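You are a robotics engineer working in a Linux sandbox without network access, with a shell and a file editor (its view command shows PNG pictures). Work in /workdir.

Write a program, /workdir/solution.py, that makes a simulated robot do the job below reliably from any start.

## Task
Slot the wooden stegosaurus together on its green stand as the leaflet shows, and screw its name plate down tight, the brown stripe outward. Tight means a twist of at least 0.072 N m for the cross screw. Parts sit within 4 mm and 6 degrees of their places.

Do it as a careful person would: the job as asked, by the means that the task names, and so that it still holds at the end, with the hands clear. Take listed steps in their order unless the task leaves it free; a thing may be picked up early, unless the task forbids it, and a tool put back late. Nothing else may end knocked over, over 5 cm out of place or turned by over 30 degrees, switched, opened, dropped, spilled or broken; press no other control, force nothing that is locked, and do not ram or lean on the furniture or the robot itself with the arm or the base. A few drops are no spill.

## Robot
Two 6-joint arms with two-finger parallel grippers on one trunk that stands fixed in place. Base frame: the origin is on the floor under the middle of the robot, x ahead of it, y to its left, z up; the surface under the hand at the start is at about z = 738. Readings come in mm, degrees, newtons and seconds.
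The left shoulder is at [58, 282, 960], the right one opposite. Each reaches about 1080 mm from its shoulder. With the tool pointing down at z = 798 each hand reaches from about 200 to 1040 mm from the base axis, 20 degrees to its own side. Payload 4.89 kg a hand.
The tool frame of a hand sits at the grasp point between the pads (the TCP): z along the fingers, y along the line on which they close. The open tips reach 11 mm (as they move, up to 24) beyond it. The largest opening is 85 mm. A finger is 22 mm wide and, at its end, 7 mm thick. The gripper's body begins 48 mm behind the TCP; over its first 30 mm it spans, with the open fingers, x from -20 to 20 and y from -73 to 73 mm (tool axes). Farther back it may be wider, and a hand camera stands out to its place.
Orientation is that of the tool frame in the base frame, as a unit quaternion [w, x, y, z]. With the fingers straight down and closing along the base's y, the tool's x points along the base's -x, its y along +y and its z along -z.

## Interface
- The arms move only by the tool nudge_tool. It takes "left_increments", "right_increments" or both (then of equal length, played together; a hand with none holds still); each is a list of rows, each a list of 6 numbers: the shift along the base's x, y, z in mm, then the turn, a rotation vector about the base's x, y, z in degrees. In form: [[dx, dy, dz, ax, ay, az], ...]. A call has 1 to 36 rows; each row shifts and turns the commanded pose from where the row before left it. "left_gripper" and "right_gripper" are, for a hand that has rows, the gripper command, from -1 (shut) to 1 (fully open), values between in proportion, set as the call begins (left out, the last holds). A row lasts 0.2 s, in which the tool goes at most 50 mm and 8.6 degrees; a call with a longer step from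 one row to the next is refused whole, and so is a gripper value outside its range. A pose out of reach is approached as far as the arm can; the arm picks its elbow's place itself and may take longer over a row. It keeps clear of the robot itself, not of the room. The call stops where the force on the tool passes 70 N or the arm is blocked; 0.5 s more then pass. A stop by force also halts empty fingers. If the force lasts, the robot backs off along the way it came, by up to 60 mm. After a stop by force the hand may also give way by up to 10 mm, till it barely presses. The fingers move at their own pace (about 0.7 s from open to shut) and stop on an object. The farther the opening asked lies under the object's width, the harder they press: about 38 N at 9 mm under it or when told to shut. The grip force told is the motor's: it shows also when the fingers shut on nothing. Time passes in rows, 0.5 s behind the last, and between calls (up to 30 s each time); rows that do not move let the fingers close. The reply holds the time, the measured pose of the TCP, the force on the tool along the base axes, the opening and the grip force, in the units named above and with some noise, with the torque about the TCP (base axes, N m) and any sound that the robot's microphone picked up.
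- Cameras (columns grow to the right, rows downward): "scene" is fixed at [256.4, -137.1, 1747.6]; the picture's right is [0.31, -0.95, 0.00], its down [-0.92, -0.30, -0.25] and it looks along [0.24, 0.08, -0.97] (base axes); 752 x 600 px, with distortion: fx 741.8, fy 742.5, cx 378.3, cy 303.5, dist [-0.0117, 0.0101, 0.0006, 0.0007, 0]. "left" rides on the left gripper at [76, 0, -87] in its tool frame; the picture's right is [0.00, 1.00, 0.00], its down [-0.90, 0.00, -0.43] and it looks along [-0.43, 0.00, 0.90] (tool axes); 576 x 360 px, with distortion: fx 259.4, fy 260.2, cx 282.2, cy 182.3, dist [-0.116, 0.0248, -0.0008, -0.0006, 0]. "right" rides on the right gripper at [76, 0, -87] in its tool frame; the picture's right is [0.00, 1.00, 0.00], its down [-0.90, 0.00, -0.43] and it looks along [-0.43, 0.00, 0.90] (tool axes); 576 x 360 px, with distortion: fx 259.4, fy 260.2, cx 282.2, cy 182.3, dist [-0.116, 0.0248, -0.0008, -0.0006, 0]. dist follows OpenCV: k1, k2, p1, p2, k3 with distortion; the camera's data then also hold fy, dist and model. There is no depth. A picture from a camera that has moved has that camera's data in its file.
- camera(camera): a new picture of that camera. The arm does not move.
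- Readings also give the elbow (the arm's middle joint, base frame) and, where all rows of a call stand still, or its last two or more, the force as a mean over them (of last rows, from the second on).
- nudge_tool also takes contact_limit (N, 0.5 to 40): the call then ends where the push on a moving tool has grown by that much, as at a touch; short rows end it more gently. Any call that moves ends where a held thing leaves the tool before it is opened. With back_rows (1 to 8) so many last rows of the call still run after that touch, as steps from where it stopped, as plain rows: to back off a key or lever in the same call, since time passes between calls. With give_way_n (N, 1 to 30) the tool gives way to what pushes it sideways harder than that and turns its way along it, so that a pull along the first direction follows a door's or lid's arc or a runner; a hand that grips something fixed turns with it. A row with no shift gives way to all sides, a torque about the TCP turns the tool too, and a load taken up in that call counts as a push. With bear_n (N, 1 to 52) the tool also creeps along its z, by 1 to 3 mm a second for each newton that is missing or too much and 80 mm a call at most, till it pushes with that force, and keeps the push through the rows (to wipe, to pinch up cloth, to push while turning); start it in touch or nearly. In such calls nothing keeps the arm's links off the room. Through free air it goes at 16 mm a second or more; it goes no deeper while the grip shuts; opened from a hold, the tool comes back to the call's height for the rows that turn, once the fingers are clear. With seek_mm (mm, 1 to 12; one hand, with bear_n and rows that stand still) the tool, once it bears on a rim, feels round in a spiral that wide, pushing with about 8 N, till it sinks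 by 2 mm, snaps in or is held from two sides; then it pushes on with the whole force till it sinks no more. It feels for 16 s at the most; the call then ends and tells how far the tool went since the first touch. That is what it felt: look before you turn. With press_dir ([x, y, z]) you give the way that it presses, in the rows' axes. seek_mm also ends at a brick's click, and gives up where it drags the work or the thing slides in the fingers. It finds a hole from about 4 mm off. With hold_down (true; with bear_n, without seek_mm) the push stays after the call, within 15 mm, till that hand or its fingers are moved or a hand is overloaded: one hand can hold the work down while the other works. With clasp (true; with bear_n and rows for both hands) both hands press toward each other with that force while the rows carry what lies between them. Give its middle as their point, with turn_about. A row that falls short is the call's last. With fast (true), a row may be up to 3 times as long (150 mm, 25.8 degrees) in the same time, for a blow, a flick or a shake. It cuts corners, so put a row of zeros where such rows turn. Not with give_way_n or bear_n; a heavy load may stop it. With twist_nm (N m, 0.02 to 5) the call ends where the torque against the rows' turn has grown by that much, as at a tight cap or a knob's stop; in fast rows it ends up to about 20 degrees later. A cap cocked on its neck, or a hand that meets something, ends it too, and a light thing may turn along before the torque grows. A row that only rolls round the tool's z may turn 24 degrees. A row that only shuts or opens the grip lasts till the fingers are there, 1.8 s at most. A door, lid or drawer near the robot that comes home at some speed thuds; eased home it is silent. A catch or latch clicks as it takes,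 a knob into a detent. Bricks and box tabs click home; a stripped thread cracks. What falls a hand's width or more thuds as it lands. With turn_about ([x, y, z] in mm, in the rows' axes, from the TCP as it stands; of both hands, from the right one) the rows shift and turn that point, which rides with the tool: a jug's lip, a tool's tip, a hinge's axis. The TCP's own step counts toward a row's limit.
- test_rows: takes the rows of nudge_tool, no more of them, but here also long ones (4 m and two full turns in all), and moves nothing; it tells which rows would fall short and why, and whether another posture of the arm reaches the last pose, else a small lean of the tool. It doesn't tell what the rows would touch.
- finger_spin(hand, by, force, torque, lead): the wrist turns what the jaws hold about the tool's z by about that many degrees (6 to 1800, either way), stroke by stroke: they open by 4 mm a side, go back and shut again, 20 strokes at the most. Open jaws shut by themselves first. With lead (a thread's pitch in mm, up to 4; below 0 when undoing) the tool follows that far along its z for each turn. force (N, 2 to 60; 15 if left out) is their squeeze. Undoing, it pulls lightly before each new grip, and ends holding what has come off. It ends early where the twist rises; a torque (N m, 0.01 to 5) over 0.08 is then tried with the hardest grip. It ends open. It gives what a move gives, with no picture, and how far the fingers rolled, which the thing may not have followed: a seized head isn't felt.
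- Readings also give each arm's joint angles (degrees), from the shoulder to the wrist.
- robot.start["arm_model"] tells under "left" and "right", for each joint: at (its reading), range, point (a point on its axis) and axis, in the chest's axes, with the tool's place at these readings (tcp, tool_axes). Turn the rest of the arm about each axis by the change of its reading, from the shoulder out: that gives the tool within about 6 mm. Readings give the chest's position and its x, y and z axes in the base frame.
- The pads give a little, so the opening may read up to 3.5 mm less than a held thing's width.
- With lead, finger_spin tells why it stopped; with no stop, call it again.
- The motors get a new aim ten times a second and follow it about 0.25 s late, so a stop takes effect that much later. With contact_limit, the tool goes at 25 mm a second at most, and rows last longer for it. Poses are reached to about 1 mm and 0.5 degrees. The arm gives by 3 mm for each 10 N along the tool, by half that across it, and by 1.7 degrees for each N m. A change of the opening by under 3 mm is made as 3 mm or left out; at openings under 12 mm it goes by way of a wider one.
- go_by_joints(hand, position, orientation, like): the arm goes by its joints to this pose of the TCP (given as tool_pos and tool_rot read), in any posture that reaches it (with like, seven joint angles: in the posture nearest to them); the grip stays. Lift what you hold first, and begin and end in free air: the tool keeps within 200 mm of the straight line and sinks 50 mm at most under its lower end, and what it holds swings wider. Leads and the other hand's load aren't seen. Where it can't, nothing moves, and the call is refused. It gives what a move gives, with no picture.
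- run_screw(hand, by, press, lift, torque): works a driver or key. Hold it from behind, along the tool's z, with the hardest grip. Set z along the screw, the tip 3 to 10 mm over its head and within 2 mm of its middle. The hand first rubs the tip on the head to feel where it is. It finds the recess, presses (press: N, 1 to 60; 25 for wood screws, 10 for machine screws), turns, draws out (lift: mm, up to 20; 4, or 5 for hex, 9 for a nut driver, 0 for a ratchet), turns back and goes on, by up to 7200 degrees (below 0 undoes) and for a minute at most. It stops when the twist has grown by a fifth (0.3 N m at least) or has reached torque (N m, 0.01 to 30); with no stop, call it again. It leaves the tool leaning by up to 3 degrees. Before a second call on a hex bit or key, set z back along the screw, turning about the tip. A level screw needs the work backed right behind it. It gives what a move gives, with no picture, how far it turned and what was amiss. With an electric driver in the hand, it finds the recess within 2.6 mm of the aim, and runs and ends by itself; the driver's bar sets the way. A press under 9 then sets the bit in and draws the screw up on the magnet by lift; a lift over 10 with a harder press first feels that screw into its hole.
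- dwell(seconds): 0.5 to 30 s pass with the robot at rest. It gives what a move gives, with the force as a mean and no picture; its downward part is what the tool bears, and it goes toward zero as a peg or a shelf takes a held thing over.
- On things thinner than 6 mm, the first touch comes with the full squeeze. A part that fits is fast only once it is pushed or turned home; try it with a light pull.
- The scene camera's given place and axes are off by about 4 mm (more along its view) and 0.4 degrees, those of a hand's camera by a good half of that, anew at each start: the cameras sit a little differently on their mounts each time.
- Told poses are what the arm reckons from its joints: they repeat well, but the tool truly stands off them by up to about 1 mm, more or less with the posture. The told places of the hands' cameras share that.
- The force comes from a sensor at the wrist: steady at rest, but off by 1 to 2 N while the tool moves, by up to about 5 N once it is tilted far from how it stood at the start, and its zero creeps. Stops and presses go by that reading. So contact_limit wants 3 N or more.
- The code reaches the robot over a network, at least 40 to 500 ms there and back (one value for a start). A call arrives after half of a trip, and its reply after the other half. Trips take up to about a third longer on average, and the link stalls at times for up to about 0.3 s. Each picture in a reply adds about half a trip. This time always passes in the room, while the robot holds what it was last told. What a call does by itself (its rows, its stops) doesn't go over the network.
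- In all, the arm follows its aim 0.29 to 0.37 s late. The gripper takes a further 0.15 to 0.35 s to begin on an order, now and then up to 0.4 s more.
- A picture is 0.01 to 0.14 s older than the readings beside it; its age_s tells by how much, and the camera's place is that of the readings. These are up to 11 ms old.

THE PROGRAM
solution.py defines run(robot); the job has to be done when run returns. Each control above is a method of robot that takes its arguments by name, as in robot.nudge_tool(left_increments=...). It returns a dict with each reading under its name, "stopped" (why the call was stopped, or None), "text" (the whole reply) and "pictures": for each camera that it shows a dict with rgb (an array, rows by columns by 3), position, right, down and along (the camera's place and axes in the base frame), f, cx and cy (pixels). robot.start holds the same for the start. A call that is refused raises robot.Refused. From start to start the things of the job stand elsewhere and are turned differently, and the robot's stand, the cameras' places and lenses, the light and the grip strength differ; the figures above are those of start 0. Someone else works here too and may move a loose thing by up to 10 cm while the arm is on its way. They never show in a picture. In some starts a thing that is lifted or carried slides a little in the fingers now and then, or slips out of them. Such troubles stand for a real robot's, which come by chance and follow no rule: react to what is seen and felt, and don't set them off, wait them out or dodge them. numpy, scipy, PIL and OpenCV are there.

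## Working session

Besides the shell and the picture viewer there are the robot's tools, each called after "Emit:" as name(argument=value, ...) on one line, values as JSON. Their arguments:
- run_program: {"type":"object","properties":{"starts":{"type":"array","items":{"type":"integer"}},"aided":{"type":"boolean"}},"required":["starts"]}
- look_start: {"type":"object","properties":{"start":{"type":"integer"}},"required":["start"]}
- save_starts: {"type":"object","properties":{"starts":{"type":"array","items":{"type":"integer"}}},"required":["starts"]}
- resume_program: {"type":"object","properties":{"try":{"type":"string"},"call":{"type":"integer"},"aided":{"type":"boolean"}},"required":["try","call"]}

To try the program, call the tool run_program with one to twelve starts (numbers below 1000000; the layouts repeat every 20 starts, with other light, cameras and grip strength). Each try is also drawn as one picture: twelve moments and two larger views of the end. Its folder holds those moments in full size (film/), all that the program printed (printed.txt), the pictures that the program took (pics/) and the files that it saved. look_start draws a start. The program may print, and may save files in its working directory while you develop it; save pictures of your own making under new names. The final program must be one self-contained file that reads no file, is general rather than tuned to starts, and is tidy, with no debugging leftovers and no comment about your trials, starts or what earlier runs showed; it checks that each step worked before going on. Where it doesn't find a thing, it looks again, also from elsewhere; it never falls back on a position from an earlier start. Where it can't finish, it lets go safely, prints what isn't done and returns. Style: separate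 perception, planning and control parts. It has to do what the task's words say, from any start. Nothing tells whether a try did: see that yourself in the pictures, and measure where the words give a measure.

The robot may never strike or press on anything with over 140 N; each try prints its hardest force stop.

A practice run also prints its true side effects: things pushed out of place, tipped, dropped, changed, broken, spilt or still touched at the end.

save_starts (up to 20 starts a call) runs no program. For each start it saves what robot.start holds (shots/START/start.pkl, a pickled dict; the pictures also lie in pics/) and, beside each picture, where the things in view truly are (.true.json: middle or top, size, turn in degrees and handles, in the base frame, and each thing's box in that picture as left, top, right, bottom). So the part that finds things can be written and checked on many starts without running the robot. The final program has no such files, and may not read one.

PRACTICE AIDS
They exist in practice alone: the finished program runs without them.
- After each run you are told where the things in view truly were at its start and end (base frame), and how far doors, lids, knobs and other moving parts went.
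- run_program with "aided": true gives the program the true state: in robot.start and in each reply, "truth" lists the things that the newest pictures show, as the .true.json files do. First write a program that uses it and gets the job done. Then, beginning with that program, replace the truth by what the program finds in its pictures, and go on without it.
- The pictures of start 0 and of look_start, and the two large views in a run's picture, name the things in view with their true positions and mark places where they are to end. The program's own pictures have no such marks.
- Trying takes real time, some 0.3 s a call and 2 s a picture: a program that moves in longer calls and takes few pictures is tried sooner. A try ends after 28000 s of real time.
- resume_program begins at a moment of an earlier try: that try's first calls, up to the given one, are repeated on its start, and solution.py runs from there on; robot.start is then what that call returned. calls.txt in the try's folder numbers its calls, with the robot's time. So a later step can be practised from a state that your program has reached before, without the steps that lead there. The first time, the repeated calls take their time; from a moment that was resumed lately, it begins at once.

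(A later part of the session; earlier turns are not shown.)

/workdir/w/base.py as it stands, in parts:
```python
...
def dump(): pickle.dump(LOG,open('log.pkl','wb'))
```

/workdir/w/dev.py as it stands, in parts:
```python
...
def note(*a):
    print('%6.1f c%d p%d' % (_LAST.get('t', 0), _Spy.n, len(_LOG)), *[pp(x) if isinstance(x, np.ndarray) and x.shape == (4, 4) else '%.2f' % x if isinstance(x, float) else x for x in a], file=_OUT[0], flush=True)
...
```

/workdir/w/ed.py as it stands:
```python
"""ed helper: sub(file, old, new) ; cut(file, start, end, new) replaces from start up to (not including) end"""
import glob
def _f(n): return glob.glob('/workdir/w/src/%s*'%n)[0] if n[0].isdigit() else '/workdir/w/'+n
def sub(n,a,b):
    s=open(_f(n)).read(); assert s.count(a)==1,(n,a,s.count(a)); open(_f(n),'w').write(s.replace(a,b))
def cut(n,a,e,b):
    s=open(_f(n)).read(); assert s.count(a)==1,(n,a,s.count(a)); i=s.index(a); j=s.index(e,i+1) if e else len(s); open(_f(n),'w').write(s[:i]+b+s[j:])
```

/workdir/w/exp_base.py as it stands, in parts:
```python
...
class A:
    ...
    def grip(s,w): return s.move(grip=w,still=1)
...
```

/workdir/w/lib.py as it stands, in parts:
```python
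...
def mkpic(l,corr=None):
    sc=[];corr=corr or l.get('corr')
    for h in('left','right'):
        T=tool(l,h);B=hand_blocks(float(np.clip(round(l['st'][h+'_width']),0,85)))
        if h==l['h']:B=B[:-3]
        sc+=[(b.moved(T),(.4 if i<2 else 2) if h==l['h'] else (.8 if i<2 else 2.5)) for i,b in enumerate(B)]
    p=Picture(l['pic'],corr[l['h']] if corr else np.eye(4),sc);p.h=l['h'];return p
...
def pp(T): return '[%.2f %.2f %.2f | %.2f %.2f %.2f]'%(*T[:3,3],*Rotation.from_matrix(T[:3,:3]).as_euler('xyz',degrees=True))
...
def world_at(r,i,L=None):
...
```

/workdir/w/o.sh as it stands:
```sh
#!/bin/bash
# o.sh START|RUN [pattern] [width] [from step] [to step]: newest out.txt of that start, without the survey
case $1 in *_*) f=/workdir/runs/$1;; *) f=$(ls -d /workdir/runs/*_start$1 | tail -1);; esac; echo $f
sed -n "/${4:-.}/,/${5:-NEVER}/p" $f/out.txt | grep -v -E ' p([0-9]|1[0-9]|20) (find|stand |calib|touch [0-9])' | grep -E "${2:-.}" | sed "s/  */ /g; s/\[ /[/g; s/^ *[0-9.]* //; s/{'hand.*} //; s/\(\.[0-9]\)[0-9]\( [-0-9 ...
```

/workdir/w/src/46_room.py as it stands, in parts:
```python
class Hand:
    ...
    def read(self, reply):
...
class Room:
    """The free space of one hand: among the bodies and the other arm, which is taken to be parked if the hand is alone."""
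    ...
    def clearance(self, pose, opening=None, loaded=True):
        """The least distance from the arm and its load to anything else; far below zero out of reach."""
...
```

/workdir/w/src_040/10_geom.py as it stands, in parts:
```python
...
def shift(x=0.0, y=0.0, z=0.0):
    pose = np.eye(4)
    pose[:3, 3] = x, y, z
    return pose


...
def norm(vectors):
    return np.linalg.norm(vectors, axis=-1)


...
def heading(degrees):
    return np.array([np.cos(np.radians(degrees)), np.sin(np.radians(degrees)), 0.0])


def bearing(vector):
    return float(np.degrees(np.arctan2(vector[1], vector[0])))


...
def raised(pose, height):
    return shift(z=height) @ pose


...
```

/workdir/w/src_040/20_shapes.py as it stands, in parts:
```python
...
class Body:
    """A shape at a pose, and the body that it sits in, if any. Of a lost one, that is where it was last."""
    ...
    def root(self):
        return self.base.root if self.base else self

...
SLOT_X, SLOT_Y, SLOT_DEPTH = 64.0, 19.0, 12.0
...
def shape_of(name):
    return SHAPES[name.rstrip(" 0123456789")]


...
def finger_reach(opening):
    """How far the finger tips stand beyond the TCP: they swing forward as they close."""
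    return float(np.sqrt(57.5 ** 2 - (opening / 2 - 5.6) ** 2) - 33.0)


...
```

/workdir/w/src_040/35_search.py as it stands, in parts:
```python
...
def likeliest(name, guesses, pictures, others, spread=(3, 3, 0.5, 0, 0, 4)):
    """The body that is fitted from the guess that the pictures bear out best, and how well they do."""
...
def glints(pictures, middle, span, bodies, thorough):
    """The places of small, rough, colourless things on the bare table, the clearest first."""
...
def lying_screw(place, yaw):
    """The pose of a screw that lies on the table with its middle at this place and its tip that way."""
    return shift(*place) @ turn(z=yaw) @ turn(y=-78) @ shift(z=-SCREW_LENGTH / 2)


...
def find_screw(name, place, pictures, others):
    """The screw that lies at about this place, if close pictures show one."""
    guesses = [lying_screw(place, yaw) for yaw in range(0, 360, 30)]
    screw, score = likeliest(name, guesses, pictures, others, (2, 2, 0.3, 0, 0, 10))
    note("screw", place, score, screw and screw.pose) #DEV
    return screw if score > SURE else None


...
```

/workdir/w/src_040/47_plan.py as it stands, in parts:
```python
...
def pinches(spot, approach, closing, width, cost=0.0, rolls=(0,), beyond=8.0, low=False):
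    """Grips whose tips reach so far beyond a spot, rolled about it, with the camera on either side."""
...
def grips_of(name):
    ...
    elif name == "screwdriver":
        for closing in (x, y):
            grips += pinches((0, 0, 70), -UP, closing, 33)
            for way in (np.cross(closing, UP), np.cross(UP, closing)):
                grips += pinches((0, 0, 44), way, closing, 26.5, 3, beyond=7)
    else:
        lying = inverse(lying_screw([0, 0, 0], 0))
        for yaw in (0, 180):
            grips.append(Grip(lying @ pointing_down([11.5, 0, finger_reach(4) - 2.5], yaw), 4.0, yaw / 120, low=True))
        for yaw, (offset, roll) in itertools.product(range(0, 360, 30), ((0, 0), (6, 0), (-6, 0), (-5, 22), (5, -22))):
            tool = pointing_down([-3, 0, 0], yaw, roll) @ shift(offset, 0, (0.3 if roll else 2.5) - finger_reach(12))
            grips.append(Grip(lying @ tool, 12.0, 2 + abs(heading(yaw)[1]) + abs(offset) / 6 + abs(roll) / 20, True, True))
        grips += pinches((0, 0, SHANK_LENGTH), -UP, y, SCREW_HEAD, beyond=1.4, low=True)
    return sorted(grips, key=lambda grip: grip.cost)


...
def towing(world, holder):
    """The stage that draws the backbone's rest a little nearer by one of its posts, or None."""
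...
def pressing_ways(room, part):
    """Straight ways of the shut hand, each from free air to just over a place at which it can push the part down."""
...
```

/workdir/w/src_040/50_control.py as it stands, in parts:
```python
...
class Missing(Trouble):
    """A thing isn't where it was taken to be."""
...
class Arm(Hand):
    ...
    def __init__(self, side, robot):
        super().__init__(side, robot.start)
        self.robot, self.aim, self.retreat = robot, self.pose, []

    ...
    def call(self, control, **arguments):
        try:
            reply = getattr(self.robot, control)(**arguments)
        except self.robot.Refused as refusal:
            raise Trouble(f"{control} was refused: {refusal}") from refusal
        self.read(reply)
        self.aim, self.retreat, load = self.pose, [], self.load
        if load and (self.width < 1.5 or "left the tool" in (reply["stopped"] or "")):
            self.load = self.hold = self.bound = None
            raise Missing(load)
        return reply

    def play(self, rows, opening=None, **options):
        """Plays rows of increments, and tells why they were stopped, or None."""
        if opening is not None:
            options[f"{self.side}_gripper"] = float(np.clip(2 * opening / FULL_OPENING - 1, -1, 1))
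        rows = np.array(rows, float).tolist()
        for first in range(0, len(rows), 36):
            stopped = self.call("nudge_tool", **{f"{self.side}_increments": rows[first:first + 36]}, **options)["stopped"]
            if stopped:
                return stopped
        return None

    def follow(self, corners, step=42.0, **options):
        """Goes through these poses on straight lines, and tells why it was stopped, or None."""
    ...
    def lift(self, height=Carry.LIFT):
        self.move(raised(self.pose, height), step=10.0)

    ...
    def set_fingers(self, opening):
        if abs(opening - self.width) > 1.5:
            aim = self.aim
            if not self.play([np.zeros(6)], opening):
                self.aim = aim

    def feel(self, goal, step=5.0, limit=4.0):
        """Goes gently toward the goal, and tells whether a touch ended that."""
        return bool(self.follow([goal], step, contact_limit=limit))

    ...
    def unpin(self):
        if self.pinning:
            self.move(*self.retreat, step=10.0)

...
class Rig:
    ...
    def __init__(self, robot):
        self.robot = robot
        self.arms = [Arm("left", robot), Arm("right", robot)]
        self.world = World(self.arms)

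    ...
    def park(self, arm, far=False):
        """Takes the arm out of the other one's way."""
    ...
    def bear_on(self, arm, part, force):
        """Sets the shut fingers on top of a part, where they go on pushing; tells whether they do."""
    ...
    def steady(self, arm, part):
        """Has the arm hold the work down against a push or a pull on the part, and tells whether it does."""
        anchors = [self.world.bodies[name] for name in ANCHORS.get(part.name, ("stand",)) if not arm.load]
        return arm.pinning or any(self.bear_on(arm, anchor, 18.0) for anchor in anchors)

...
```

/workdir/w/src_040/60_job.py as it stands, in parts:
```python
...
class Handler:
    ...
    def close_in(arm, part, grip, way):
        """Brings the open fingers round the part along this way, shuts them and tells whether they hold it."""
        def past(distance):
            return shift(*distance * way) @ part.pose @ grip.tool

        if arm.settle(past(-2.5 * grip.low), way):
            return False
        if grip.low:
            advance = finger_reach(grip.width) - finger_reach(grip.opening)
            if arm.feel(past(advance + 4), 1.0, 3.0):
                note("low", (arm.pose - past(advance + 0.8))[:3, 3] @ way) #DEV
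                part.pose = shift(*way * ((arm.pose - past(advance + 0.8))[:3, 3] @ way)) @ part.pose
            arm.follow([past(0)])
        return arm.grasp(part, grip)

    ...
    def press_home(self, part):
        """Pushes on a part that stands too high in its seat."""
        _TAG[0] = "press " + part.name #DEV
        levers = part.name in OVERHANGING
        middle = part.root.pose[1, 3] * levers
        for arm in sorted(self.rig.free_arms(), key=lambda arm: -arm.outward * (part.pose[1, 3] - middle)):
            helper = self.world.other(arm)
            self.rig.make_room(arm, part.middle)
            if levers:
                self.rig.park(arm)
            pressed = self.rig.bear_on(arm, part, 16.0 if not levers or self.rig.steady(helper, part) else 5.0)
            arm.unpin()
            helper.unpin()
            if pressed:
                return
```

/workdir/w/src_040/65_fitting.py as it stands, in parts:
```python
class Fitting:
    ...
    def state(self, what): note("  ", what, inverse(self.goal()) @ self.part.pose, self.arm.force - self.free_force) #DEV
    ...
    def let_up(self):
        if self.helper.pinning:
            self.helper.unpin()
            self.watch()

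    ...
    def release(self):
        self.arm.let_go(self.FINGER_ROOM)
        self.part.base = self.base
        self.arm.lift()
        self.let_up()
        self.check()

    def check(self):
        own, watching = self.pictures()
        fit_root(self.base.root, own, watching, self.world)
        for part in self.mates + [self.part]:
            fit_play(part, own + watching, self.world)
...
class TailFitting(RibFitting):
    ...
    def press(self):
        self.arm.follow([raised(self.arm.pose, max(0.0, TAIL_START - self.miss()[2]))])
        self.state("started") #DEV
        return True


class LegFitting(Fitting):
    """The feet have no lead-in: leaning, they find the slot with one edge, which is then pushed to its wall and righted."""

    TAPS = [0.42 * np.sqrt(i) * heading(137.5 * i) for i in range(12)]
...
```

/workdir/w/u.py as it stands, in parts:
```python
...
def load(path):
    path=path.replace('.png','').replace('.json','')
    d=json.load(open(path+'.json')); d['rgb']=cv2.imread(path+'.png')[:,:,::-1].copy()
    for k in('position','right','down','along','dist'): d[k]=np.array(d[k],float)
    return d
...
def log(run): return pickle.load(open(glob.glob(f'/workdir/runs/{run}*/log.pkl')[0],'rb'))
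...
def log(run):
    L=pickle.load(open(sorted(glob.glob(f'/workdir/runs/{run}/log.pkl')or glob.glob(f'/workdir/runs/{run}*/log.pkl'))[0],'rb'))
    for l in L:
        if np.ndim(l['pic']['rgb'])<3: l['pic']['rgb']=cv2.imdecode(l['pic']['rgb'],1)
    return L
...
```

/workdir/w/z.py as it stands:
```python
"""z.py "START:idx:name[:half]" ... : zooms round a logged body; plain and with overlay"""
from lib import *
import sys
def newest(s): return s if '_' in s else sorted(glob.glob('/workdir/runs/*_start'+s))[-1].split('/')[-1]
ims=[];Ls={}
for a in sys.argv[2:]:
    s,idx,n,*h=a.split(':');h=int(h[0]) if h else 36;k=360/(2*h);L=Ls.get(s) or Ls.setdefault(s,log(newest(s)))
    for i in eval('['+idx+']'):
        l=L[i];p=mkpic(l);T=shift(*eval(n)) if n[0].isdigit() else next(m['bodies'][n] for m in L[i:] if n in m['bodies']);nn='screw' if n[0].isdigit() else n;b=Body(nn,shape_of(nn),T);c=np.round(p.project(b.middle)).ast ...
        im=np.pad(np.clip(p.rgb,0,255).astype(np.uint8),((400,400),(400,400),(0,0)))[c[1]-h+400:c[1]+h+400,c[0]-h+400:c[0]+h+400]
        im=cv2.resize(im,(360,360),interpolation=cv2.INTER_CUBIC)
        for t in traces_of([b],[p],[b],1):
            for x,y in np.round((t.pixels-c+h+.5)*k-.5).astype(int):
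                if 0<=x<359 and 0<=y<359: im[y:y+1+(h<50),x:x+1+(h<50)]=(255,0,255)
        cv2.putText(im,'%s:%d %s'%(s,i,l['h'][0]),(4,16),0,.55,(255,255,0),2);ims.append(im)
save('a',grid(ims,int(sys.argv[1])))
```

```bash
cd /workdir/w; cat t32.py t37.py | cut -c1-220; for s in 65 67; do ./o.sh 040_start$s " screw \[|TRUTH.*cross|TRUTH.*screw" 230 "." "STEP tighten screw 1" | head -40; done
```

```text
from lib import *
import re
D=[]
for f in sorted(glob.glob('/workdir/runs/*/out.txt')):
    r=f.split('/')[-2];M=re.findall(r' p(\d+) screw \[([^\]]*)\] ([\d.]+)',open(f).read())
    if not M: continue
    try: L=log(r)
    except Exception: continue
    for p,pl,sc in M:
        p=int(p);pl=np.array(pl.split(),float);ls=[l for l in L[p-3:p] if l['tag']=='close' and mkpic(l).shows(pl[None])[0] and norm(mkpic(l).eye-pl)<230]
        if not ls or not ls[-1].get('truth') or 'bases' not in ls[-1]: continue
        T=[t for l in ls for t in l['truth'] if t['name']=='cross screw' and 'centre' in t and norm(np.array(t['centre'])-pl)<12]
        D.append(dict(r=r,p=p,place=pl,score=float(sc),ls=ls,true=T[0] if T else None))
pickle.dump(D,open('screws.pkl','wb'));print(len(D),sum(d['true'] is not None for d in D),{d['r'] for d in D})
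from lib import *
D=pickle.load(open('screws.pkl','rb'));R=[]
for i,d in enumerate(D):
    if d['r']=='039_start69' and d['p']>64: continue
    ps=[mkpic(l) for l in d['ls']];l=d['ls'][-1]
    B=[Body(n,shape_of(n),T) for n,T in l['bodies'].items() if not n.startswith('screw')]
    b,s=likeliest('screw 1',[lying_screw(d['place'],y) for y in range(0,360,30)],ps,B,(2,2,.3,0,0,10))
    R.append((d['true'] is not None,s,i,gap(b.pose,d['pose'])[1] if b and d['pose'] is not None else 0))
R=np.array(R);T=R[R[:,0]==1];F=R[R[:,0]==0]
print('true',T[np.argsort(T[:,1])][:12,1:].T,np.sort(T[:,3])[-5:]);print('false',F[np.argsort(-F[:,1])][:12,1:3].T)
L=log('039_start61');w=world_at('039_start61',57,L);w.bodies['screw 2'].lost=True
B=[b for b in w.besides() if not b.lost];ps=[mkpic(l) for l in L[55:58]]
for P,n in ((ps,'close'),([mkpic(l) for l in L[70:80]],'sweep')):
  for b in B:
    if b.name in ('stand',*HOLDERS.values()): print(n,b.name,np.round(blots(P,b,B)).tolist())
b,s=likeliest('screw 1',[lying_screw([535,-13,762],y) for y in range(0,360,30)],ps,B,(2,2,.3,0,0,10));print(s,pp(b.pose),prominence(b,ps,B))
for r in glob.glob('/workdir/runs/039*'):
    L=log(r.split('/')[-1])
    for i,l in enumerate(L[:-1]):
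        if l['tag'].startswith('take screw '):
            w=world_at(r.split('/')[-1],i,L);print(r[-2:],'%.2f'%refit(w.bodies[l['tag'][5:]],[mkpic(l)],w),end='; ')
/workdir/runs/040_start65
c84 p27 screw [552.1 14.4 747.6] 0.31 [552.9 5.8 746.0 | 0.0 -78.0 -84.9]
c84 p27 TRUTH oss screw [733 35 748] y103 t78 rel[-151. 54. -13.]; oss screw [553 10 748] y-123 t78 rel[-189. -124. -13.]
c90 p30 screw [733.6 30.9 747.6] 0.53 [738.3 40.6 746.0 | -0.0 -78.0 52.5]
c90 p30 TRUTH oss screw [733 35 748] y103 t78 rel[-151. 54. -13.]; oss screw [553 10 748] y-123 t78 rel[-189. -124. -13.]
c97 p33 screw [628.6 -80.0 747.6] 0.18 [635.1 -79.5 746.0 | -0.0 -78.0 -0.6]
c97 p33 TRUTH oss screw [733 35 748] y103 t78 rel[-151. 54. -13.]; oss screw [553 10 748] y-123 t78 rel[-189. -124. -13.]
c104 p36 screw [556.6 0.9 747.6] 0.11 [560.8 0.9 746.0 | 0.0 -78.0 -27.8]
c104 p36 TRUTH oss screw [733 35 748] y103 t78 rel[-151. 54. -13.]; oss screw [553 10 748] y-123 t78 rel[-189. -124. -13.]
c111 p39 screw [625.6 -30.5 747.6] 0.18 [631.6 -29.4 746.0 | 0.0 -78.0 -1.8]
c111 p39 TRUTH oss screw [733 35 748] y103 t78 rel[-151. 54. -13.]; oss screw [553 10 748] y-123 t78 rel[-189. -124. -13.]
c117 p42 screw [922.6 -258.5 747.6] 0.12 [930.5 -256.0 746.0 | -0.0 -78.0 4.3]
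c117 p42 TRUTH oss screw [733 35 748] y103 t78 rel[-151. 54. -13.]; oss screw [553 10 748] y-123 t78 rel[-189. -124. -13.]
c123 p45 screw [769.6 -20.0 747.6] 0.09 [762.8 -14.7 746.0 | 0.0 -78.0 118.9]
c123 p45 TRUTH oss screw [733 35 748] y103 t78 rel[-151. 54. -13.]; oss screw [553 10 748] y-123 t78 rel[-189. -124. -13.]
c131 p48 screw [628.6 -105.5 747.6] 0.11 [635.6 -103.4 746.0 | 0.0 -78.0 22.0]
c131 p48 TRUTH oss screw [733 35 748] y103 t78 rel[-151. 54. -13.]; oss screw [553 10 748] y-123 t78 rel[-189. -124. -13.]
c154 p58 screw [681.1 -104.9 764.4] 0.00 None
c154 p58 TRUTH oss screw [733 35 748] y103 t78 rel[-151. 54. -13.]; oss screw [553 10 748] y-123 t78 rel[-189. -124. -13.]
c154 p58 screw [706.4 -175.5 764.4] 0.00 None
c154 p58 TRUTH oss screw [733 35 748] y103 t78 rel[-151. 54. -13.]; oss screw [553 10 748] y-123 t78 rel[-189. -124. -13.]
c160 p61 screw [693.6 136.2 761.9 ] 0.26 [683.2 142.7 760.2 | 0.0 -78.0 146.6]
c160 p61 TRUTH oss screw [733 35 748] y103 t78 rel[-151. 54. -13.]; oss screw [553 10 748] y-123 t78 rel[-189. -124. -13.]
c166 p64 screw [825.4 197.4 761.9 ] 0.00 None
c166 p64 TRUTH oss screw [733 35 748] y103 t78 rel[-151. 54. -13.]; oss screw [553 10 748] y-123 t78 rel[-189. -124. -13.]
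c172 p67 screw [737.6 37.1 747.6] 0.24 [736.8 25.6 746.0 | -0.0 -78.0 -93.0]
c172 p67 TRUTH oss screw [733 35 748] y103 t78 rel[-151. 54. -13.]; oss screw [553 10 748] y-123 t78 rel[-189. -124. -13.]
c199 p80 screw [646.7 -53.5 764.4] 0.02 [650.7 -46.9 762.7 | -0.0 -78.0 59.4]
c199 p80 TRUTH oss screw [733 35 748] y103 t78 rel[-151. 54. -13.]; oss screw [553 10 748] y-123 t78 rel[-189. -124. -13.]
c206 p83 screw [680.8 157.4 761.9 ] 0.06 [690.0 153.7 760.2 | 0.0 -78.0 -2.4]
c206 p83 TRUTH oss screw [733 35 748] y103 t78 rel[-151. 54. -13.]; oss screw [553 10 748] y-123 t78 rel[-189. -124. -13.]
c213 p86 screw [989.6 -321.3 747.6] 0.22 [987.6 -313.1 746.0 | 0.0 -78.0 81.4]
c213 p86 TRUTH oss screw [733 35 748] y103 t78 rel[-151. 54. -13.]; oss screw [553 10 748] y-123 t78 rel[-189. -124. -13.]
c219 p89 screw [829.1 94.1 747.6] 0.13 [834.5 93.6 746.0 | -0.0 -78.0 -1.9]
c219 p89 TRUTH oss screw [733 35 748] y103 t78 rel[-151. 54. -13.]; oss screw [553 10 748] y-123 t78 rel[-189. -124. -13.]
c225 p92 screw [850.1 155.6 747.6] 0.17 [842.5 145.6 746.0 | -0.0 -78.0 -144.5]
c225 p92 TRUTH oss screw [733 35 748] y103 t78 rel[-151. 54. -13.]; oss screw [553 10 748] y-123 t78 rel[-189. -124. -13.]
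c254 p105 screw [755.4 -14.6 764.5] 0.03 [749.1 -9.5 762.8 | 0.0 -78.0 153.9]
c254 p105 TRUTH oss screw [733 35 748] y103 t78 rel[-151. 54. -13.]; oss screw [553 10 748] y-123 t78 rel[-189. -124. -13.]
c261 p108 screw [692.6 114.0 761.9 ] 0.11 [703.3 115.7 760.2 | 0.0 -78.0 8.2]
/workdir/runs/040_start67
c117 p34 screw [352.7 -44.0 741.7] 0.37 [341.5 -41.1 740.1 | 0.0 -78.0 171.9]
c117 p34 TRUTH oss screw [375 -463 742] y-158 t77 rel[308. -89. -13.]; oss screw [349 -42 742] y-153 t78 rel[-98. -202. -13.]
c124 p37 screw [549.2 249.9 741.7] 0.12 [548.3 258.8 740.0 | 0.0 -78.0 87.4]
c124 p37 TRUTH oss screw [375 -463 742] y-158 t77 rel[308. -89. -13.]; oss screw [349 -42 742] y-153 t78 rel[-98. -202. -13.]
c130 p40 screw [378.2 -461.0 741.7] 0.59 [368.2 -466.8 740.0 | -0.0 -78.0 -152.7]
c130 p40 TRUTH oss screw [375 -463 742] y-158 t77 rel[308. -89. -13.]; oss screw [349 -42 742] y-153 t78 rel[-98. -202. -13.]
c137 p43 screw [618.2 -38.0 741.7] 0.14 [617.6 -52.0 740.1 | -0.0 -78.0 -88.4]
c137 p43 TRUTH oss screw [375 -463 742] y-158 t77 rel[308. -89. -13.]; oss screw [349 -42 742] y-153 t78 rel[-98. -202. -13.]
c143 p46 screw [327.2 -558.5 741.7] 0.07 [327.3 -547.4 740.1 | 0.0 -78.0 92.0]
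c143 p46 TRUTH oss screw [375 -463 742] y-158 t77 rel[308. -89. -13.]; oss screw [349 -42 742] y-153 t78 rel[-98. -202. -13.]
c149 p49 screw [573.2 -287.0 741.7] 0.14 [562.4 -287.9 740.1 | 0.0 -78.0 -170.8]
c149 p49 TRUTH oss screw [375 -463 742] y-158 t77 rel[308. -89. -13.]; oss screw [349 -42 742] y-153 t78 rel[-98. -202. -13.]
c155 p52 screw [598.7 -431.0 741.7] 0.18 [589.6 -422.7 740.0 | 0.0 -78.0 138.6]
c155 p52 TRUTH oss screw [375 -463 742] y-158 t77 rel[308. -89. -13.]; oss screw [349 -42 742] y-153 t78 rel[-98. -202. -13.]
c161 p55 screw [303.2 -75.5 741.7] 0.05 [309.1 -77.3 740.1 | -0.0 -78.0 -4.0]
c161 p55 TRUTH oss screw [375 -463 742] y-158 t77 rel[308. -89. -13.]; oss screw [349 -42 742] y-153 t78 rel[-98. -202. -13.]
c167 p58 screw [403.7 -101.0 741.7] 0.02 [407.3 -94.3 740.0 | -0.0 -78.0 63.4]
c167 p58 TRUTH oss screw [375 -463 742] y-158 t77 rel[308. -89. -13.]; oss screw [349 -42 742] y-153 t78 rel[-98. -202. -13.]
c195 p71 screw [602.2 -96.8 757.5] 0.03 [599.7 -90.8 755.8 | 0.0 -78.0 126.1]
c195 p71 TRUTH oss screw [375 -463 742] y-158 t77 rel[308. -89. -13.]; oss screw [349 -42 742] y-153 t78 rel[-98. -202. -13.]
c196 p71 screw [491.4 -134.6 757.5 ] 0.00 None
c196 p71 TRUTH oss screw [375 -463 742] y-158 t77 rel[308. -89. -13.]; oss screw [349 -42 742] y-153 t78 rel[-98. -202. -13.]
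c202 p74 screw [298.3 -111.7 741.7] 0.06 [301.8 -110.4 740.1 | 0.0 -78.0 -5.9]
c202 p74 TRUTH oss screw [375 -463 742] y-158 t77 rel[308. -89. -13.]; oss screw [349 -42 742] y-153 t78 rel[-98. -202. -13.]
c209 p77 screw [311.8 17.2 741.7] 0.06 [317.5 15.8 740.1 | 0.0 -78.0 -4.0]
c209 p77 TRUTH oss screw [375 -463 742] y-158 t77 rel[308. -89. -13.]; oss screw [349 -42 742] y-153 t78 rel[-98. -202. -13.]
c215 p80 screw [467.8 120.7 741.7] 0.11 [467.7 111.9 740.1 | 0.0 -78.0 -91.5]
c215 p80 TRUTH oss screw [375 -463 742] y-158 t77 rel[308. -89. -13.]; oss screw [349 -42 742] y-153 t78 rel[-98. -202. -13.]
c237 p90 screw [475.8 -208.0 757.4] 0.00 None
c237 p90 TRUTH oss screw [375 -463 742] y-158 t77 rel[308. -89. -13.]; oss screw [349 -42 742] y-153 t78 rel[-98. -202. -13.]
c243 p93 screw [325.3 170.2 741.7] 0.06 [323.6 174.5 740.1 | 0.0 -78.0 87.2]
c243 p93 TRUTH oss screw [375 -463 742] y-158 t77 rel[308. -89. -13.]; oss screw [349 -42 742] y-153 t78 rel[-98. -202. -13.]
c249 p96 screw [167.8 -546.7 741.7] 0.27 [177.8 -547.8 740.0 | 0.0 -78.0 3.0]
c249 p96 TRUTH oss screw [375 -463 742] y-158 t77 rel[308. -89. -13.]; oss screw [349 -42 742] y-153 t78 rel[-98. -202. -13.]
c253 p98 screw [199.3 -423.7 741.7] 0.05 [200.2 -428.8 740.1 | 0.0 -78.0 -91.3]
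c253 p98 TRUTH oss screw [375 -463 742] y-158 t77 rel[308. -89. -13.]; oss screw [349 -42 742] y-153 t78 rel[-98. -202. -13.]
c260 p101 screw [688.3 -113.2 741.7] 0.07 [691.6 -119.5 740.0 | 0.0 -78.0 -59.6]
c260 p101 TRUTH oss screw [375 -463 742] y-158 t77 rel[308. -89. -13.]; oss screw [349 -42 742] y-153 t78 rel[-98. -202. -13.]
c288 p114 screw [449.0 -262.1 757.4] 0.02 [442.9 -257.0 755.7 | 0.0 -78.0 118.7]
```

```bash
cd /workdir/w; sed -n '/^class Fit/,$p' src/30_vision.py; time python t32.py; cat > t41.py <<'EOF'
from lib import *
import time,sys
D=pickle.load(open('screws.pkl','rb'));R=[];k=int(sys.argv[1])
for i,d in enumerate(D):
    if i%2!=k or (d['r']=='039_start69' and d['p']>64): continue
    if d['true'] is None and d['score']<.15: continue
    ps=[mkpic(l) for l in d['ls']];l=d['ls'][-1]
    B=[Body(n,shape_of(n),T) for n,T in l['bodies'].items() if not n.startswith('screw')]
    f=lambda P:likeliest('screw 1',[lying_screw(p,y) for p in P for y in range(0,360,30)],ps,B,(2,2,.3,0,0,10))
    t=time.time();o=[f([d['place']])];t=time.time()-t
    g=[p for p in glints(ps,d['place'],45,B,True) if norm(p-d['place'])<14][:1]
    o.append(max(o[0],f(g),key=lambda x:x[1]))
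    o.append(max(o[0],f([d['place']+5*heading(a) for a in range(0,360,60)]),key=lambda x:x[1]))
    e=lambda b:abs((bearing(b.pose[:3,2])+180-d['true']['yaw']+180)%360-180) if b and d['true'] else 0
    R.append((i,d['true'] is not None,t,*[x for b,s in o for x in (s,e(b))]))
pickle.dump(R,open('r41_%d.pkl'%k,'wb'))
EOF
export OMP_NUM_THREADS=1 OPENBLAS_NUM_THREADS=1; time (python t41.py 0 & python t41.py 1; wait); python -c "
import pickle,numpy as np;np.set_printoptions(precision=2,suppress=True,linewidth=170)
R=np.array(sum([pickle.load(open('r41_%d.pkl'%k,'rb')) for k in (0,1)],[]));T=R[R[:,1]==1];F=R[R[:,1]==0];print(len(T),len(F),R[:,2].mean())
print(T[(T[:,3]<.45)|(T[:,4]>15)|(T[:,8]>15)][:,[0,3,4,5,6,7,8]]);print(F[np.argsort(-F[:,7])][:10,[0,3,5,7]])"
```

```text
class Fit:
    """Moves bodies and cameras, within their freedoms, till the bodies' edges lie on those in the pictures."""

    def __init__(self, bodies, pictures, freedoms, others=()):
        self.bodies, self.pictures, self.freedoms = bodies, pictures, freedoms
        self.others = {*bodies, *others}
        self.moved = np.zeros(sum(len(freedom.free) for freedom in freedoms))

    def _linearised(self, reach):
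        traces = traces_of(self.bodies, self.pictures, self.others, reach)
        pulls = [trace.pull() for trace in traces]
        rows = [np.hstack([f.slope(trace, pull) for f in self.freedoms]) for trace, pull in zip(traces, pulls)]
        return traces, np.vstack(rows) if rows else None

    def _move(self, step):
        self.moved += step
        for freedom in self.freedoms:
            freedom.move(step[:len(freedom.free)])
            step = step[len(freedom.free):]

    def search(self, tries=500):
        """Tries moves all over the freedoms' range, then ever nearer to the best ones."""
        traces, slope = self._linearised(1)
        if not traces:
            return self
        reach = float(np.clip(2.5 * np.percentile(norm(slope), 90), 4, 36))
        traces, slope = self._linearised(reach)
        random = np.random.default_rng(0)
        chosen = random.permutation(len(slope))[:500]
        merit, slope = np.vstack([trace.merit for trace in traces])[chosen].astype(np.float32), slope[chosen]
        merit[:, [0, -1]] = 0
        best, width = np.zeros((1, len(self.moved))), 1.0
        for _ in range(9):
            blur = max(0.8, 0.12 * width * reach)
            smooth = cv2.GaussianBlur(merit, (2 * int(3 * blur) + 1, 1), blur)
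            moves = best[random.integers(len(best), size=tries)] + width * random.normal(size=(tries, best.shape[1]))
            moves = np.vstack([best, moves])
            columns = np.clip(np.rint(moves @ slope.T / Trace.STEP).astype(int) + merit.shape[1] // 2, 0, merit.shape[1] - 1)
            scores = smooth[np.arange(len(slope)), columns].mean(1) - 0.002 * ((moves + self.moved) ** 2).sum(1)
            best, width = moves[np.argsort(-scores)[:20]], width * 0.6
        self._move(best[0])
        return self

    def refine(self, spreads=(1.5, 1.0, 0.8)):
        """Least squares on the nearest edges, which are looked for within these spreads (pixels) in turn."""
        for spread in spreads:
            traces, slope = self._linearised(2.5 * spread + 1)
            if not traces:
                break
            offsets, merit = map(np.concatenate, zip(*[trace.nearest(spread) for trace in traces]))
            step = np.zeros_like(self.moved)
            for _ in range(5):
                weights = merit ** 2 / (1 + ((offsets - slope @ step) / (0.5 * spread)) ** 2) ** 2
                normal = (slope.T * weights) @ slope + np.eye(len(step))
                step = np.linalg.solve(normal, (slope.T * weights) @ offsets - self.moved)
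            self._move(step)
        return self


def agreement(body, pictures, others=()):
    """From 0 to about 0.8: how well the pictures bear out the edges that they should show of the body."""
    found = [trace.nearest(1.0) for trace in traces_of([body], pictures, others, 3)]
    if not found:
        return 0.0
    offsets, merit = map(np.concatenate, zip(*found))
    return float((merit * np.exp(-0.5 * (offsets / 0.7) ** 2)).sum() / (len(merit) + 8))

394 90 {'040_start67', '040_start62', '040_start68', '039_start62', '030_start44', '039_start63', '040_start65', '031_start6', '030_start6', '035_start44', '039_start69', '040_start61', '039_start61', '032_start45', '035_start45', '039_start60', '032_start44', '039_start64', '040_start69', '035_start50', '032_start50', '032_start6'}
Still running in the background as job /tmp/bash_jobs.1000/59d58bc8ee25 (pid 18502).
real	0m29.145s
user	0m25.948s
sys	0m2.555s
```

```bash
tail -32 /tmp/bash_jobs.1000/59d58bc8ee25/stdout | cut -c1-120
```

```text
 [155.     0.91  78.89   0.91  78.89   0.92  78.91]
 [205.     0.92  52.51   0.94  52.29   0.93  51.99]
 [215.     0.83  52.05   0.84  50.98   0.85  51.3 ]
 [217.     0.52  59.79   0.78  49.62   0.79  49.99]
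 [223.     0.18  40.55   0.77  52.16   0.76  52.62]
 [225.     0.52  61.65   0.59  51.99   0.59  52.2 ]
 [227.     0.46  53.89   0.49  54.03   0.48  54.62]
 [231.     0.5   52.29   0.51  51.88   0.51  51.64]
 [253.     0.08  25.43   0.08  25.43   0.09  31.57]
 [275.     0.48  52.68   0.48  52.68   0.48  53.2 ]
 [283.     0.89  92.55   0.9   92.4    0.91  92.8 ]
 [285.     0.31  54.57   0.32  54.29   0.45  49.05]
 [295.     0.69  55.52   0.73  52.54   0.73  52.33]
 [321.     0.65  49.39   0.67  50.17   0.67  50.36]
 [333.     0.42  54.58   0.43  47.73   0.42  54.58]
 [369.     0.47  51.08   0.48  53.17   0.48  53.53]
 [375.     0.77  52.44   0.77  52.44   0.78  52.67]
 [377.     0.72  53.98   0.72  53.98   0.72  53.98]
 [379.     0.7   48.58   0.7   48.58   0.7   48.58]
 [381.     0.68  50.13   0.68  50.13   0.68  50.13]
 [389.     0.62  50.82   0.63  50.69   0.63  50.63]
 [393.     0.73  52.3    0.74  52.17   0.74  51.28]]
[[ 98.     0.35   0.35   0.35]
 [311.     0.32   0.32   0.32]
 [349.     0.28   0.29   0.31]
 [306.     0.24   0.28   0.31]
 [293.     0.26   0.26   0.3 ]
 [212.     0.24   0.29   0.28]
 [289.     0.18   0.28   0.27]
 [213.     0.26   0.26   0.26]
 [ 96.     0.26   0.26   0.26]
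 [ 78.     0.25   0.25   0.25]]
```

```bash
cd /workdir/w; python -c "
import pickle,numpy as np;np.set_printoptions(precision=2,suppress=True,linewidth=170)
R=np.array(sum([pickle.load(open('r41_%d.pkl'%k,'rb')) for k in (0,1)],[]));T=R[R[:,1]==1];F=R[R[:,1]==0];print(len(T),len(F),R[:,2].mean())
D=pickle.load(open('screws.pkl','rb'))
for t in T[(T[:,3]<.45)]: d=D[int(t[0])];print(t[[0,3,5,7]],d['r'],d['p'],d['place']-d['true']['centre'],d['true']['centre'],len(d['ls']))"
```

```text
79 170 1.1165895174784832
[288.     0.11   0.42   0.39] 040_start65 36 [ 3.68 -9.06 -0.33] [553.0, 10.0, 748.0] 3
[334.     0.38   0.41   0.41] 040_start67 34 [ 3.71 -2.08 -0.23] [349.0, -42.0, 742.0] 3
[223.     0.18   0.77   0.76] 039_start64 54 [-4.13  6.65 -0.63] [687.0, -309.0, 734.0] 3
[253.     0.08   0.08   0.09] 040_start61 27 [-0.49 -1.95  0.37] [631.0, 89.0, 746.0] 3
[285.     0.31   0.32   0.45] 040_start65 27 [-0.82  4.44 -0.33] [553.0, 10.0, 748.0] 3
[333.     0.42   0.43   0.42] 040_start65 261 [ 0.11  0.19 -0.33] [553.0, 10.0, 748.0] 3
```

```bash
cd /workdir/w; python z.py 3 "61:24,25,26:631,89,746:30" "65:24,25,26:553,10,748:30" "67:31,32,33:349,-42,742:30"; ./o.sh 040_start61 " screw \[" 150 | head
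```

```text
/workdir/runs/040_start61
c84 p27 screw [630.5 87.0 746.3] 0.08 [636.9 94.2 744.7 | -0.0 -78.0 57.4]
c84 p27 TRUTH oss screw [634 120 746] y32 t78 rel[-45. 95. -13.]; oss screw [750 36 746] y136 t78 rel[53. 200. -13.]
c90 p30 screw [750.5 34.5 746.3] 0.77 [750.3 43.8 744.7 | 0.0 -78.0 85.3]
c90 p30 TRUTH oss screw [634 120 746] y32 t78 rel[-45. 95. -13.]; oss screw [750 36 746] y136 t78 rel[53. 200. -13.]
c97 p33 screw [468.5 -305.9 746.3] 0.17 [474.6 -302.1 744.7 | 0.0 -78.0 5.5]
c97 p33 TRUTH oss screw [634 120 746] y32 t78 rel[-45. 95. -13.]; oss screw [750 36 746] y136 t78 rel[53. 200. -13.]
c103 p36 screw [443.0 67.5 746.3] 0.10 [440.2 75.6 744.7 | 0.0 -78.0 94.8]
c103 p36 TRUTH oss screw [634 120 746] y32 t78 rel[-45. 95. -13.]; oss screw [750 36 746] y136 t78 rel[53. 200. -13.]
c110 p39 screw [644.0 -107.9 746.3] 0.09 [643.2 -115.3 744.7 | 0.0 -78.0 -66.5]
```

View /workdir/w/a.png

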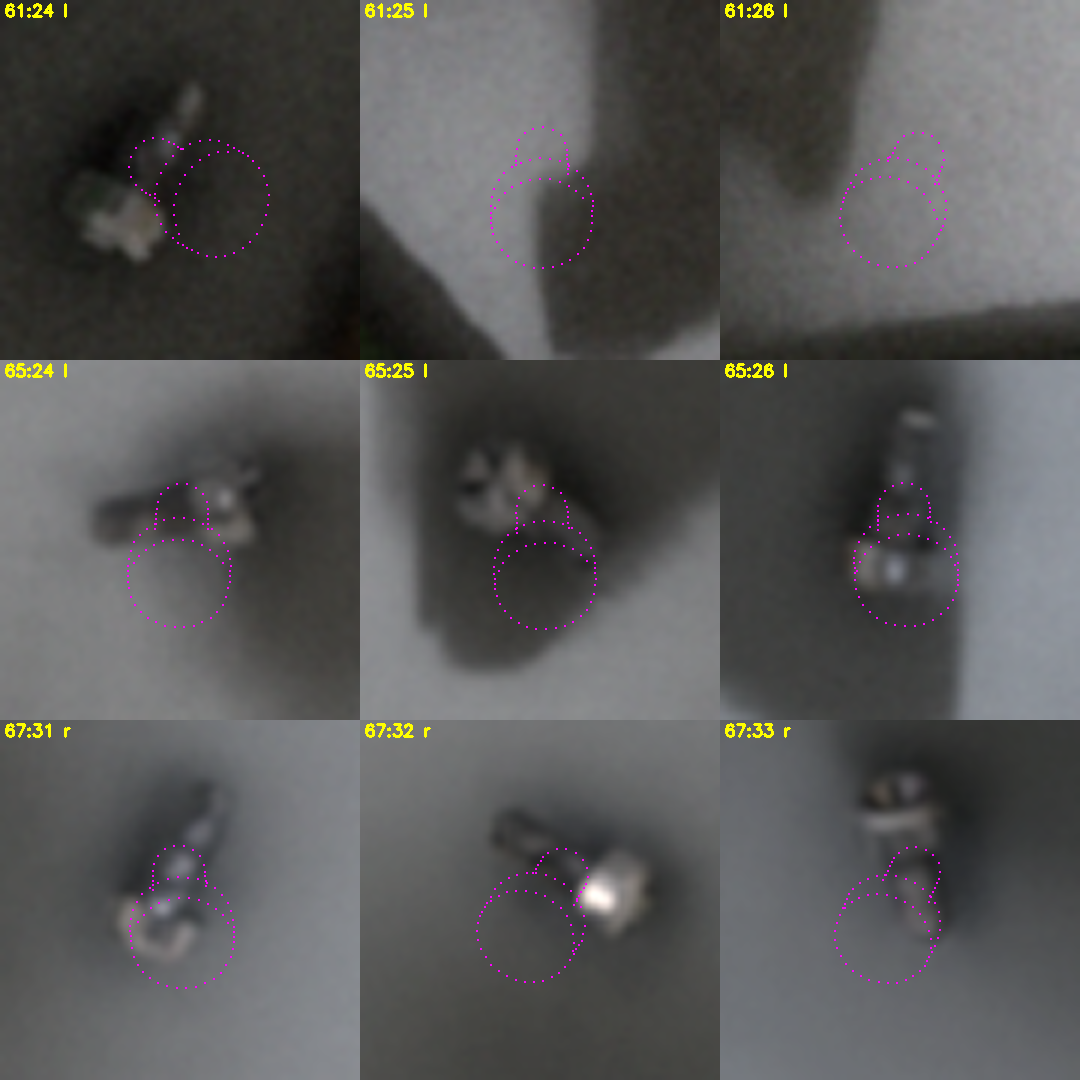

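```bash
cd /workdir/w; cat > e2.py <<'EOF'
from ed import *
cut('35',"    guesses = [lying_screw(place, yaw) for yaw in range(0, 360, 30)]\n","    note(\"screw\"","""    screw, score = None, 0.0
    for aside in [0, *(5 * heading(angle) for angle in range(0, 360, 60))]:
        if score < CLEAR + 0.1:
            guesses = [lying_screw(place + aside, yaw) for yaw in range(0, 360, 30)]
            screw, score = max((screw, score), likeliest(name, guesses, pictures, others, (2, 2, 0.3, 0, 0, 10)), key=lambda fit: fit[1])
""")
# low grips
cut('60',"""            advance = finger_reach(grip.width) - finger_reach(grip.opening)
""","            arm.follow([past(0)])","""            advance = finger_reach(grip.width) - finger_reach(grip.opening) + (0.2 if grip.width == SHANK else 0.8)
            if arm.feel(past(advance + 3.5), 1.0, 3.0):
                note("low", (arm.pose - past(advance))[:3, 3] @ way) #DEV
                part.pose = shift(*way * ((arm.pose - past(advance))[:3, 3] @ way)) @ part.pose
""")
sub('47',"finger_reach(4) - 2.5], yaw), 4.0, yaw","finger_reach(SHANK) - 2.5], yaw), SHANK, yaw")
# loss of either hand's load
cut('50',"        self.read(reply)\n","    def play","""        self.read(reply)
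        self.aim, self.retreat = self.pose, []
        for arm in (self, self.partner):
            load, stopped = arm.load, reply["stopped"] or ""
            if load and (reply[f"{arm.side}_width"] < 1.5 or ("left the tool" in stopped and f"{arm.partner.side} hand" not in stopped)):
                arm.read(reply)
                arm.load = arm.hold = arm.bound = None
                raise Missing(load)
        return reply

""")
sub('50',"self.robot, self.aim, self.retreat = robot, self.pose, []","self.robot, self.aim, self.retreat, self.partner = robot, self.pose, [], None")
sub('50',"""        self.arms = [Arm("left", robot), Arm("right", robot)]
""","""        self.arms = left, right = Arm("left", robot), Arm("right", robot)
        left.partner, right.partner = right, left
""")
# tail
sub('65',"""        self.arm.lift()
        self.let_up()
        self.check()
""","""        self.arm.lift()
        self.finish()
        self.let_up()
        self.check()

    def finish(self):
        \"\"\"What is left to do once the fingers are off the part.\"\"\"
""")
sub('65',"""        self.state("started") #DEV
        return True
""","""        self.state("started") #DEV
        return True

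    def finish(self):
        self.rig.bear_on(self.arm, self.part, 5.0 if self.levers else 14.0)
        self.arm.unpin()
""")
sub('60',"""                self.rig.park(arm)
            pressed = self.rig.bear_on(arm, part, 16.0 if not levers or self.rig.steady(helper, part) else 5.0)
""","""                self.rig.park(arm)
                arm.set_fingers(0)
                arm.bound = next((pose for _, pose in pressing_ways(Room(self.world, arm, alone=True), part)), None)
            force = 16.0 if not levers or self.rig.steady(helper, part) else 5.0
            arm.bound = None
            pressed = self.rig.bear_on(arm, part, force)
""")
EOF
python e2.py; grep -n "SHANK" src/20_shapes.py; grep -h "left the tool" ../runs/*/calls.log | sed 's/.*\] [0-9.]* //' | cut -c1-150 | sort | uniq -c
```

```text
258:SCREW_LENGTH, SHANK_LENGTH, SCREW_HEAD, THREAD_DEPTH, THREAD_PITCH = 16.0, 12.0, 9.0, 5.0, 0.8
263:    profile = [(0, 3.6), (0.7, 4.8), (SHANK_LENGTH, 4.8), (SHANK_LENGTH, SCREW_HEAD), (SCREW_LENGTH - 0.3, 8.7)]
      1 stopped in row 1 (left hand): the held thing left the tool; the commanded pose is now the measured one None
      1 stopped in row 10 (right hand): the held thing left the tool; the commanded pose is now the measured one None
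      1 stopped in row 14 (right hand): the held thing left the tool; the commanded pose is now the measured one None
      3 stopped in row 3 (left hand): the held thing left the tool; the commanded pose is now the measured one None
      4 stopped in row 4 (left hand): the held thing left the tool; the commanded pose is now the measured one None
      1 stopped in row 4 (right hand): the held thing left the tool; the commanded pose is now the measured one None
      1 stopped in row 5 (left hand): the held thing left the tool; the commanded pose is now the measured one None
```

```bash
cd /workdir/w; cat > t42.py <<'EOF'
from lib import *
for r in sorted(glob.glob('/workdir/runs/039*')+glob.glob('/workdir/runs/040*')):
    L=pickle.load(open(r+'/log.pkl','rb'));H=np.array([h[:3,3] for l in L for n,h in l['loads'].values() if n=='screwdriver'])
    if len(H): print(r[-11:],'%.1f'%norm(H[:,:2]).max(),H[:,2].min().round(1),H[:,2].max().round(1))
L=log('040_start69');i=[i for i,l in enumerate(L) if l['tag']=='take short legs'][0];w=world_at('040_start69',i,L);h=w.bodies.get('backbone rest');print(pp(h.pose),w.bodies['backbone'].root.name,pp(w.bodies['leaflet'].pose),pp(w.bodies['stand'].pose))
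s=towing(w,h);print(s and (s.hand.side,pp(s.grip.tool)))
x=np.eye(3)[0]
for a in w.hands:
    room=Room(w,a,without=[h],alone=True)
    for along,height in ((SLOT_X,56),(-SLOT_X,39)):
      for across in (9,-9):
        print(a.side,along,across,[round(room.clearance(raised(h.pose@g.tool,2),g.opening,False)) for g in pinches((along,across,height),-UP,x,12,rolls=(30,46),beyond=3)])
EOF
sed -i 's/^SCREW_LENGTH, SHANK_LENGTH, SCREW_HEAD, THREAD_DEPTH, THREAD_PITCH = 16.0, 12.0, 9.0/SCREW_LENGTH, SHANK_LENGTH, SHANK, SCREW_HEAD, THREAD_DEPTH, THREAD_PITCH = 16.0, 12.0, 4.0, 9.0/' src/20_shapes.py; python t42.py; sed -n '/^def rest_shape/,/^def fittings/p' src/20_shapes.py; python t19.py "[9]"
```

```text
039_start60 1.9 74.0 86.4
039_start63 1.6 84.9 86.4
039_start64 2.3 75.9 87.5
040_start61 2.8 76.9 86.6
040_start62 1.7 84.0 84.7
040_start65 2.9 84.6 86.1
040_start67 44.6 16.7 99.3
040_start68 1.8 83.5 87.1
040_start69 8.4 81.7 86.1
[1011.64 -91.09 747.72 | 0.00 0.00 -90.70] backbone rest [1134.23 -189.55 746.89 | 0.00 0.00 -91.41] [869.56 -115.39 762.68 | 0.00 -0.08 -86.61]
None
left 64.0 9 [-1000, -1000, -1000, -1000, -1000, -1000, -1000, -1000]
left 64.0 -9 [-1000, -1000, -1000, -1000, -1000, -1000, -1000, -1000]
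left -64.0 9 [-1000, -1000, -1000, -1000, -1000, -1000, -3, -3]
left -64.0 -9 [-1000, -1000, -1000, -1000, -1000, -1000, -1, -1]
right 64.0 9 [-1000, -1000, -1000, -1000, -1000, -3, -1000, -3]
right 64.0 -9 [-1000, -1000, -1000, -1000, -1000, -1, -1000, 0]
right -64.0 9 [-1000, -1000, -1000, -1000, -1000, -1000, -3, -3]
right -64.0 -9 [-1000, -1000, -1000, -1000, -3, -3, -1, -1]
def rest_shape():
    shape = Shape("beech", 5.0).prism(rectangle(170, 50), 0, 6)
    return shape.prism(rectangle(12, 22, -SLOT_X), 6, 44).prism(rectangle(12, 22, SLOT_X), 6, 61).done()


def fittings_shape():
9 stand [ 879 -117] r [screw 1 [ 680 -317] stop] [screw 2 [884  17] stop] r r r(sh:s0) l2(ta:s80) [backbone [1012 -104] tow] r3(re:-s-59) r(or:b-57) r2(ye:b-29) r2(bl:o3) r(ta:o0) l2(he:o-5) 58s
```

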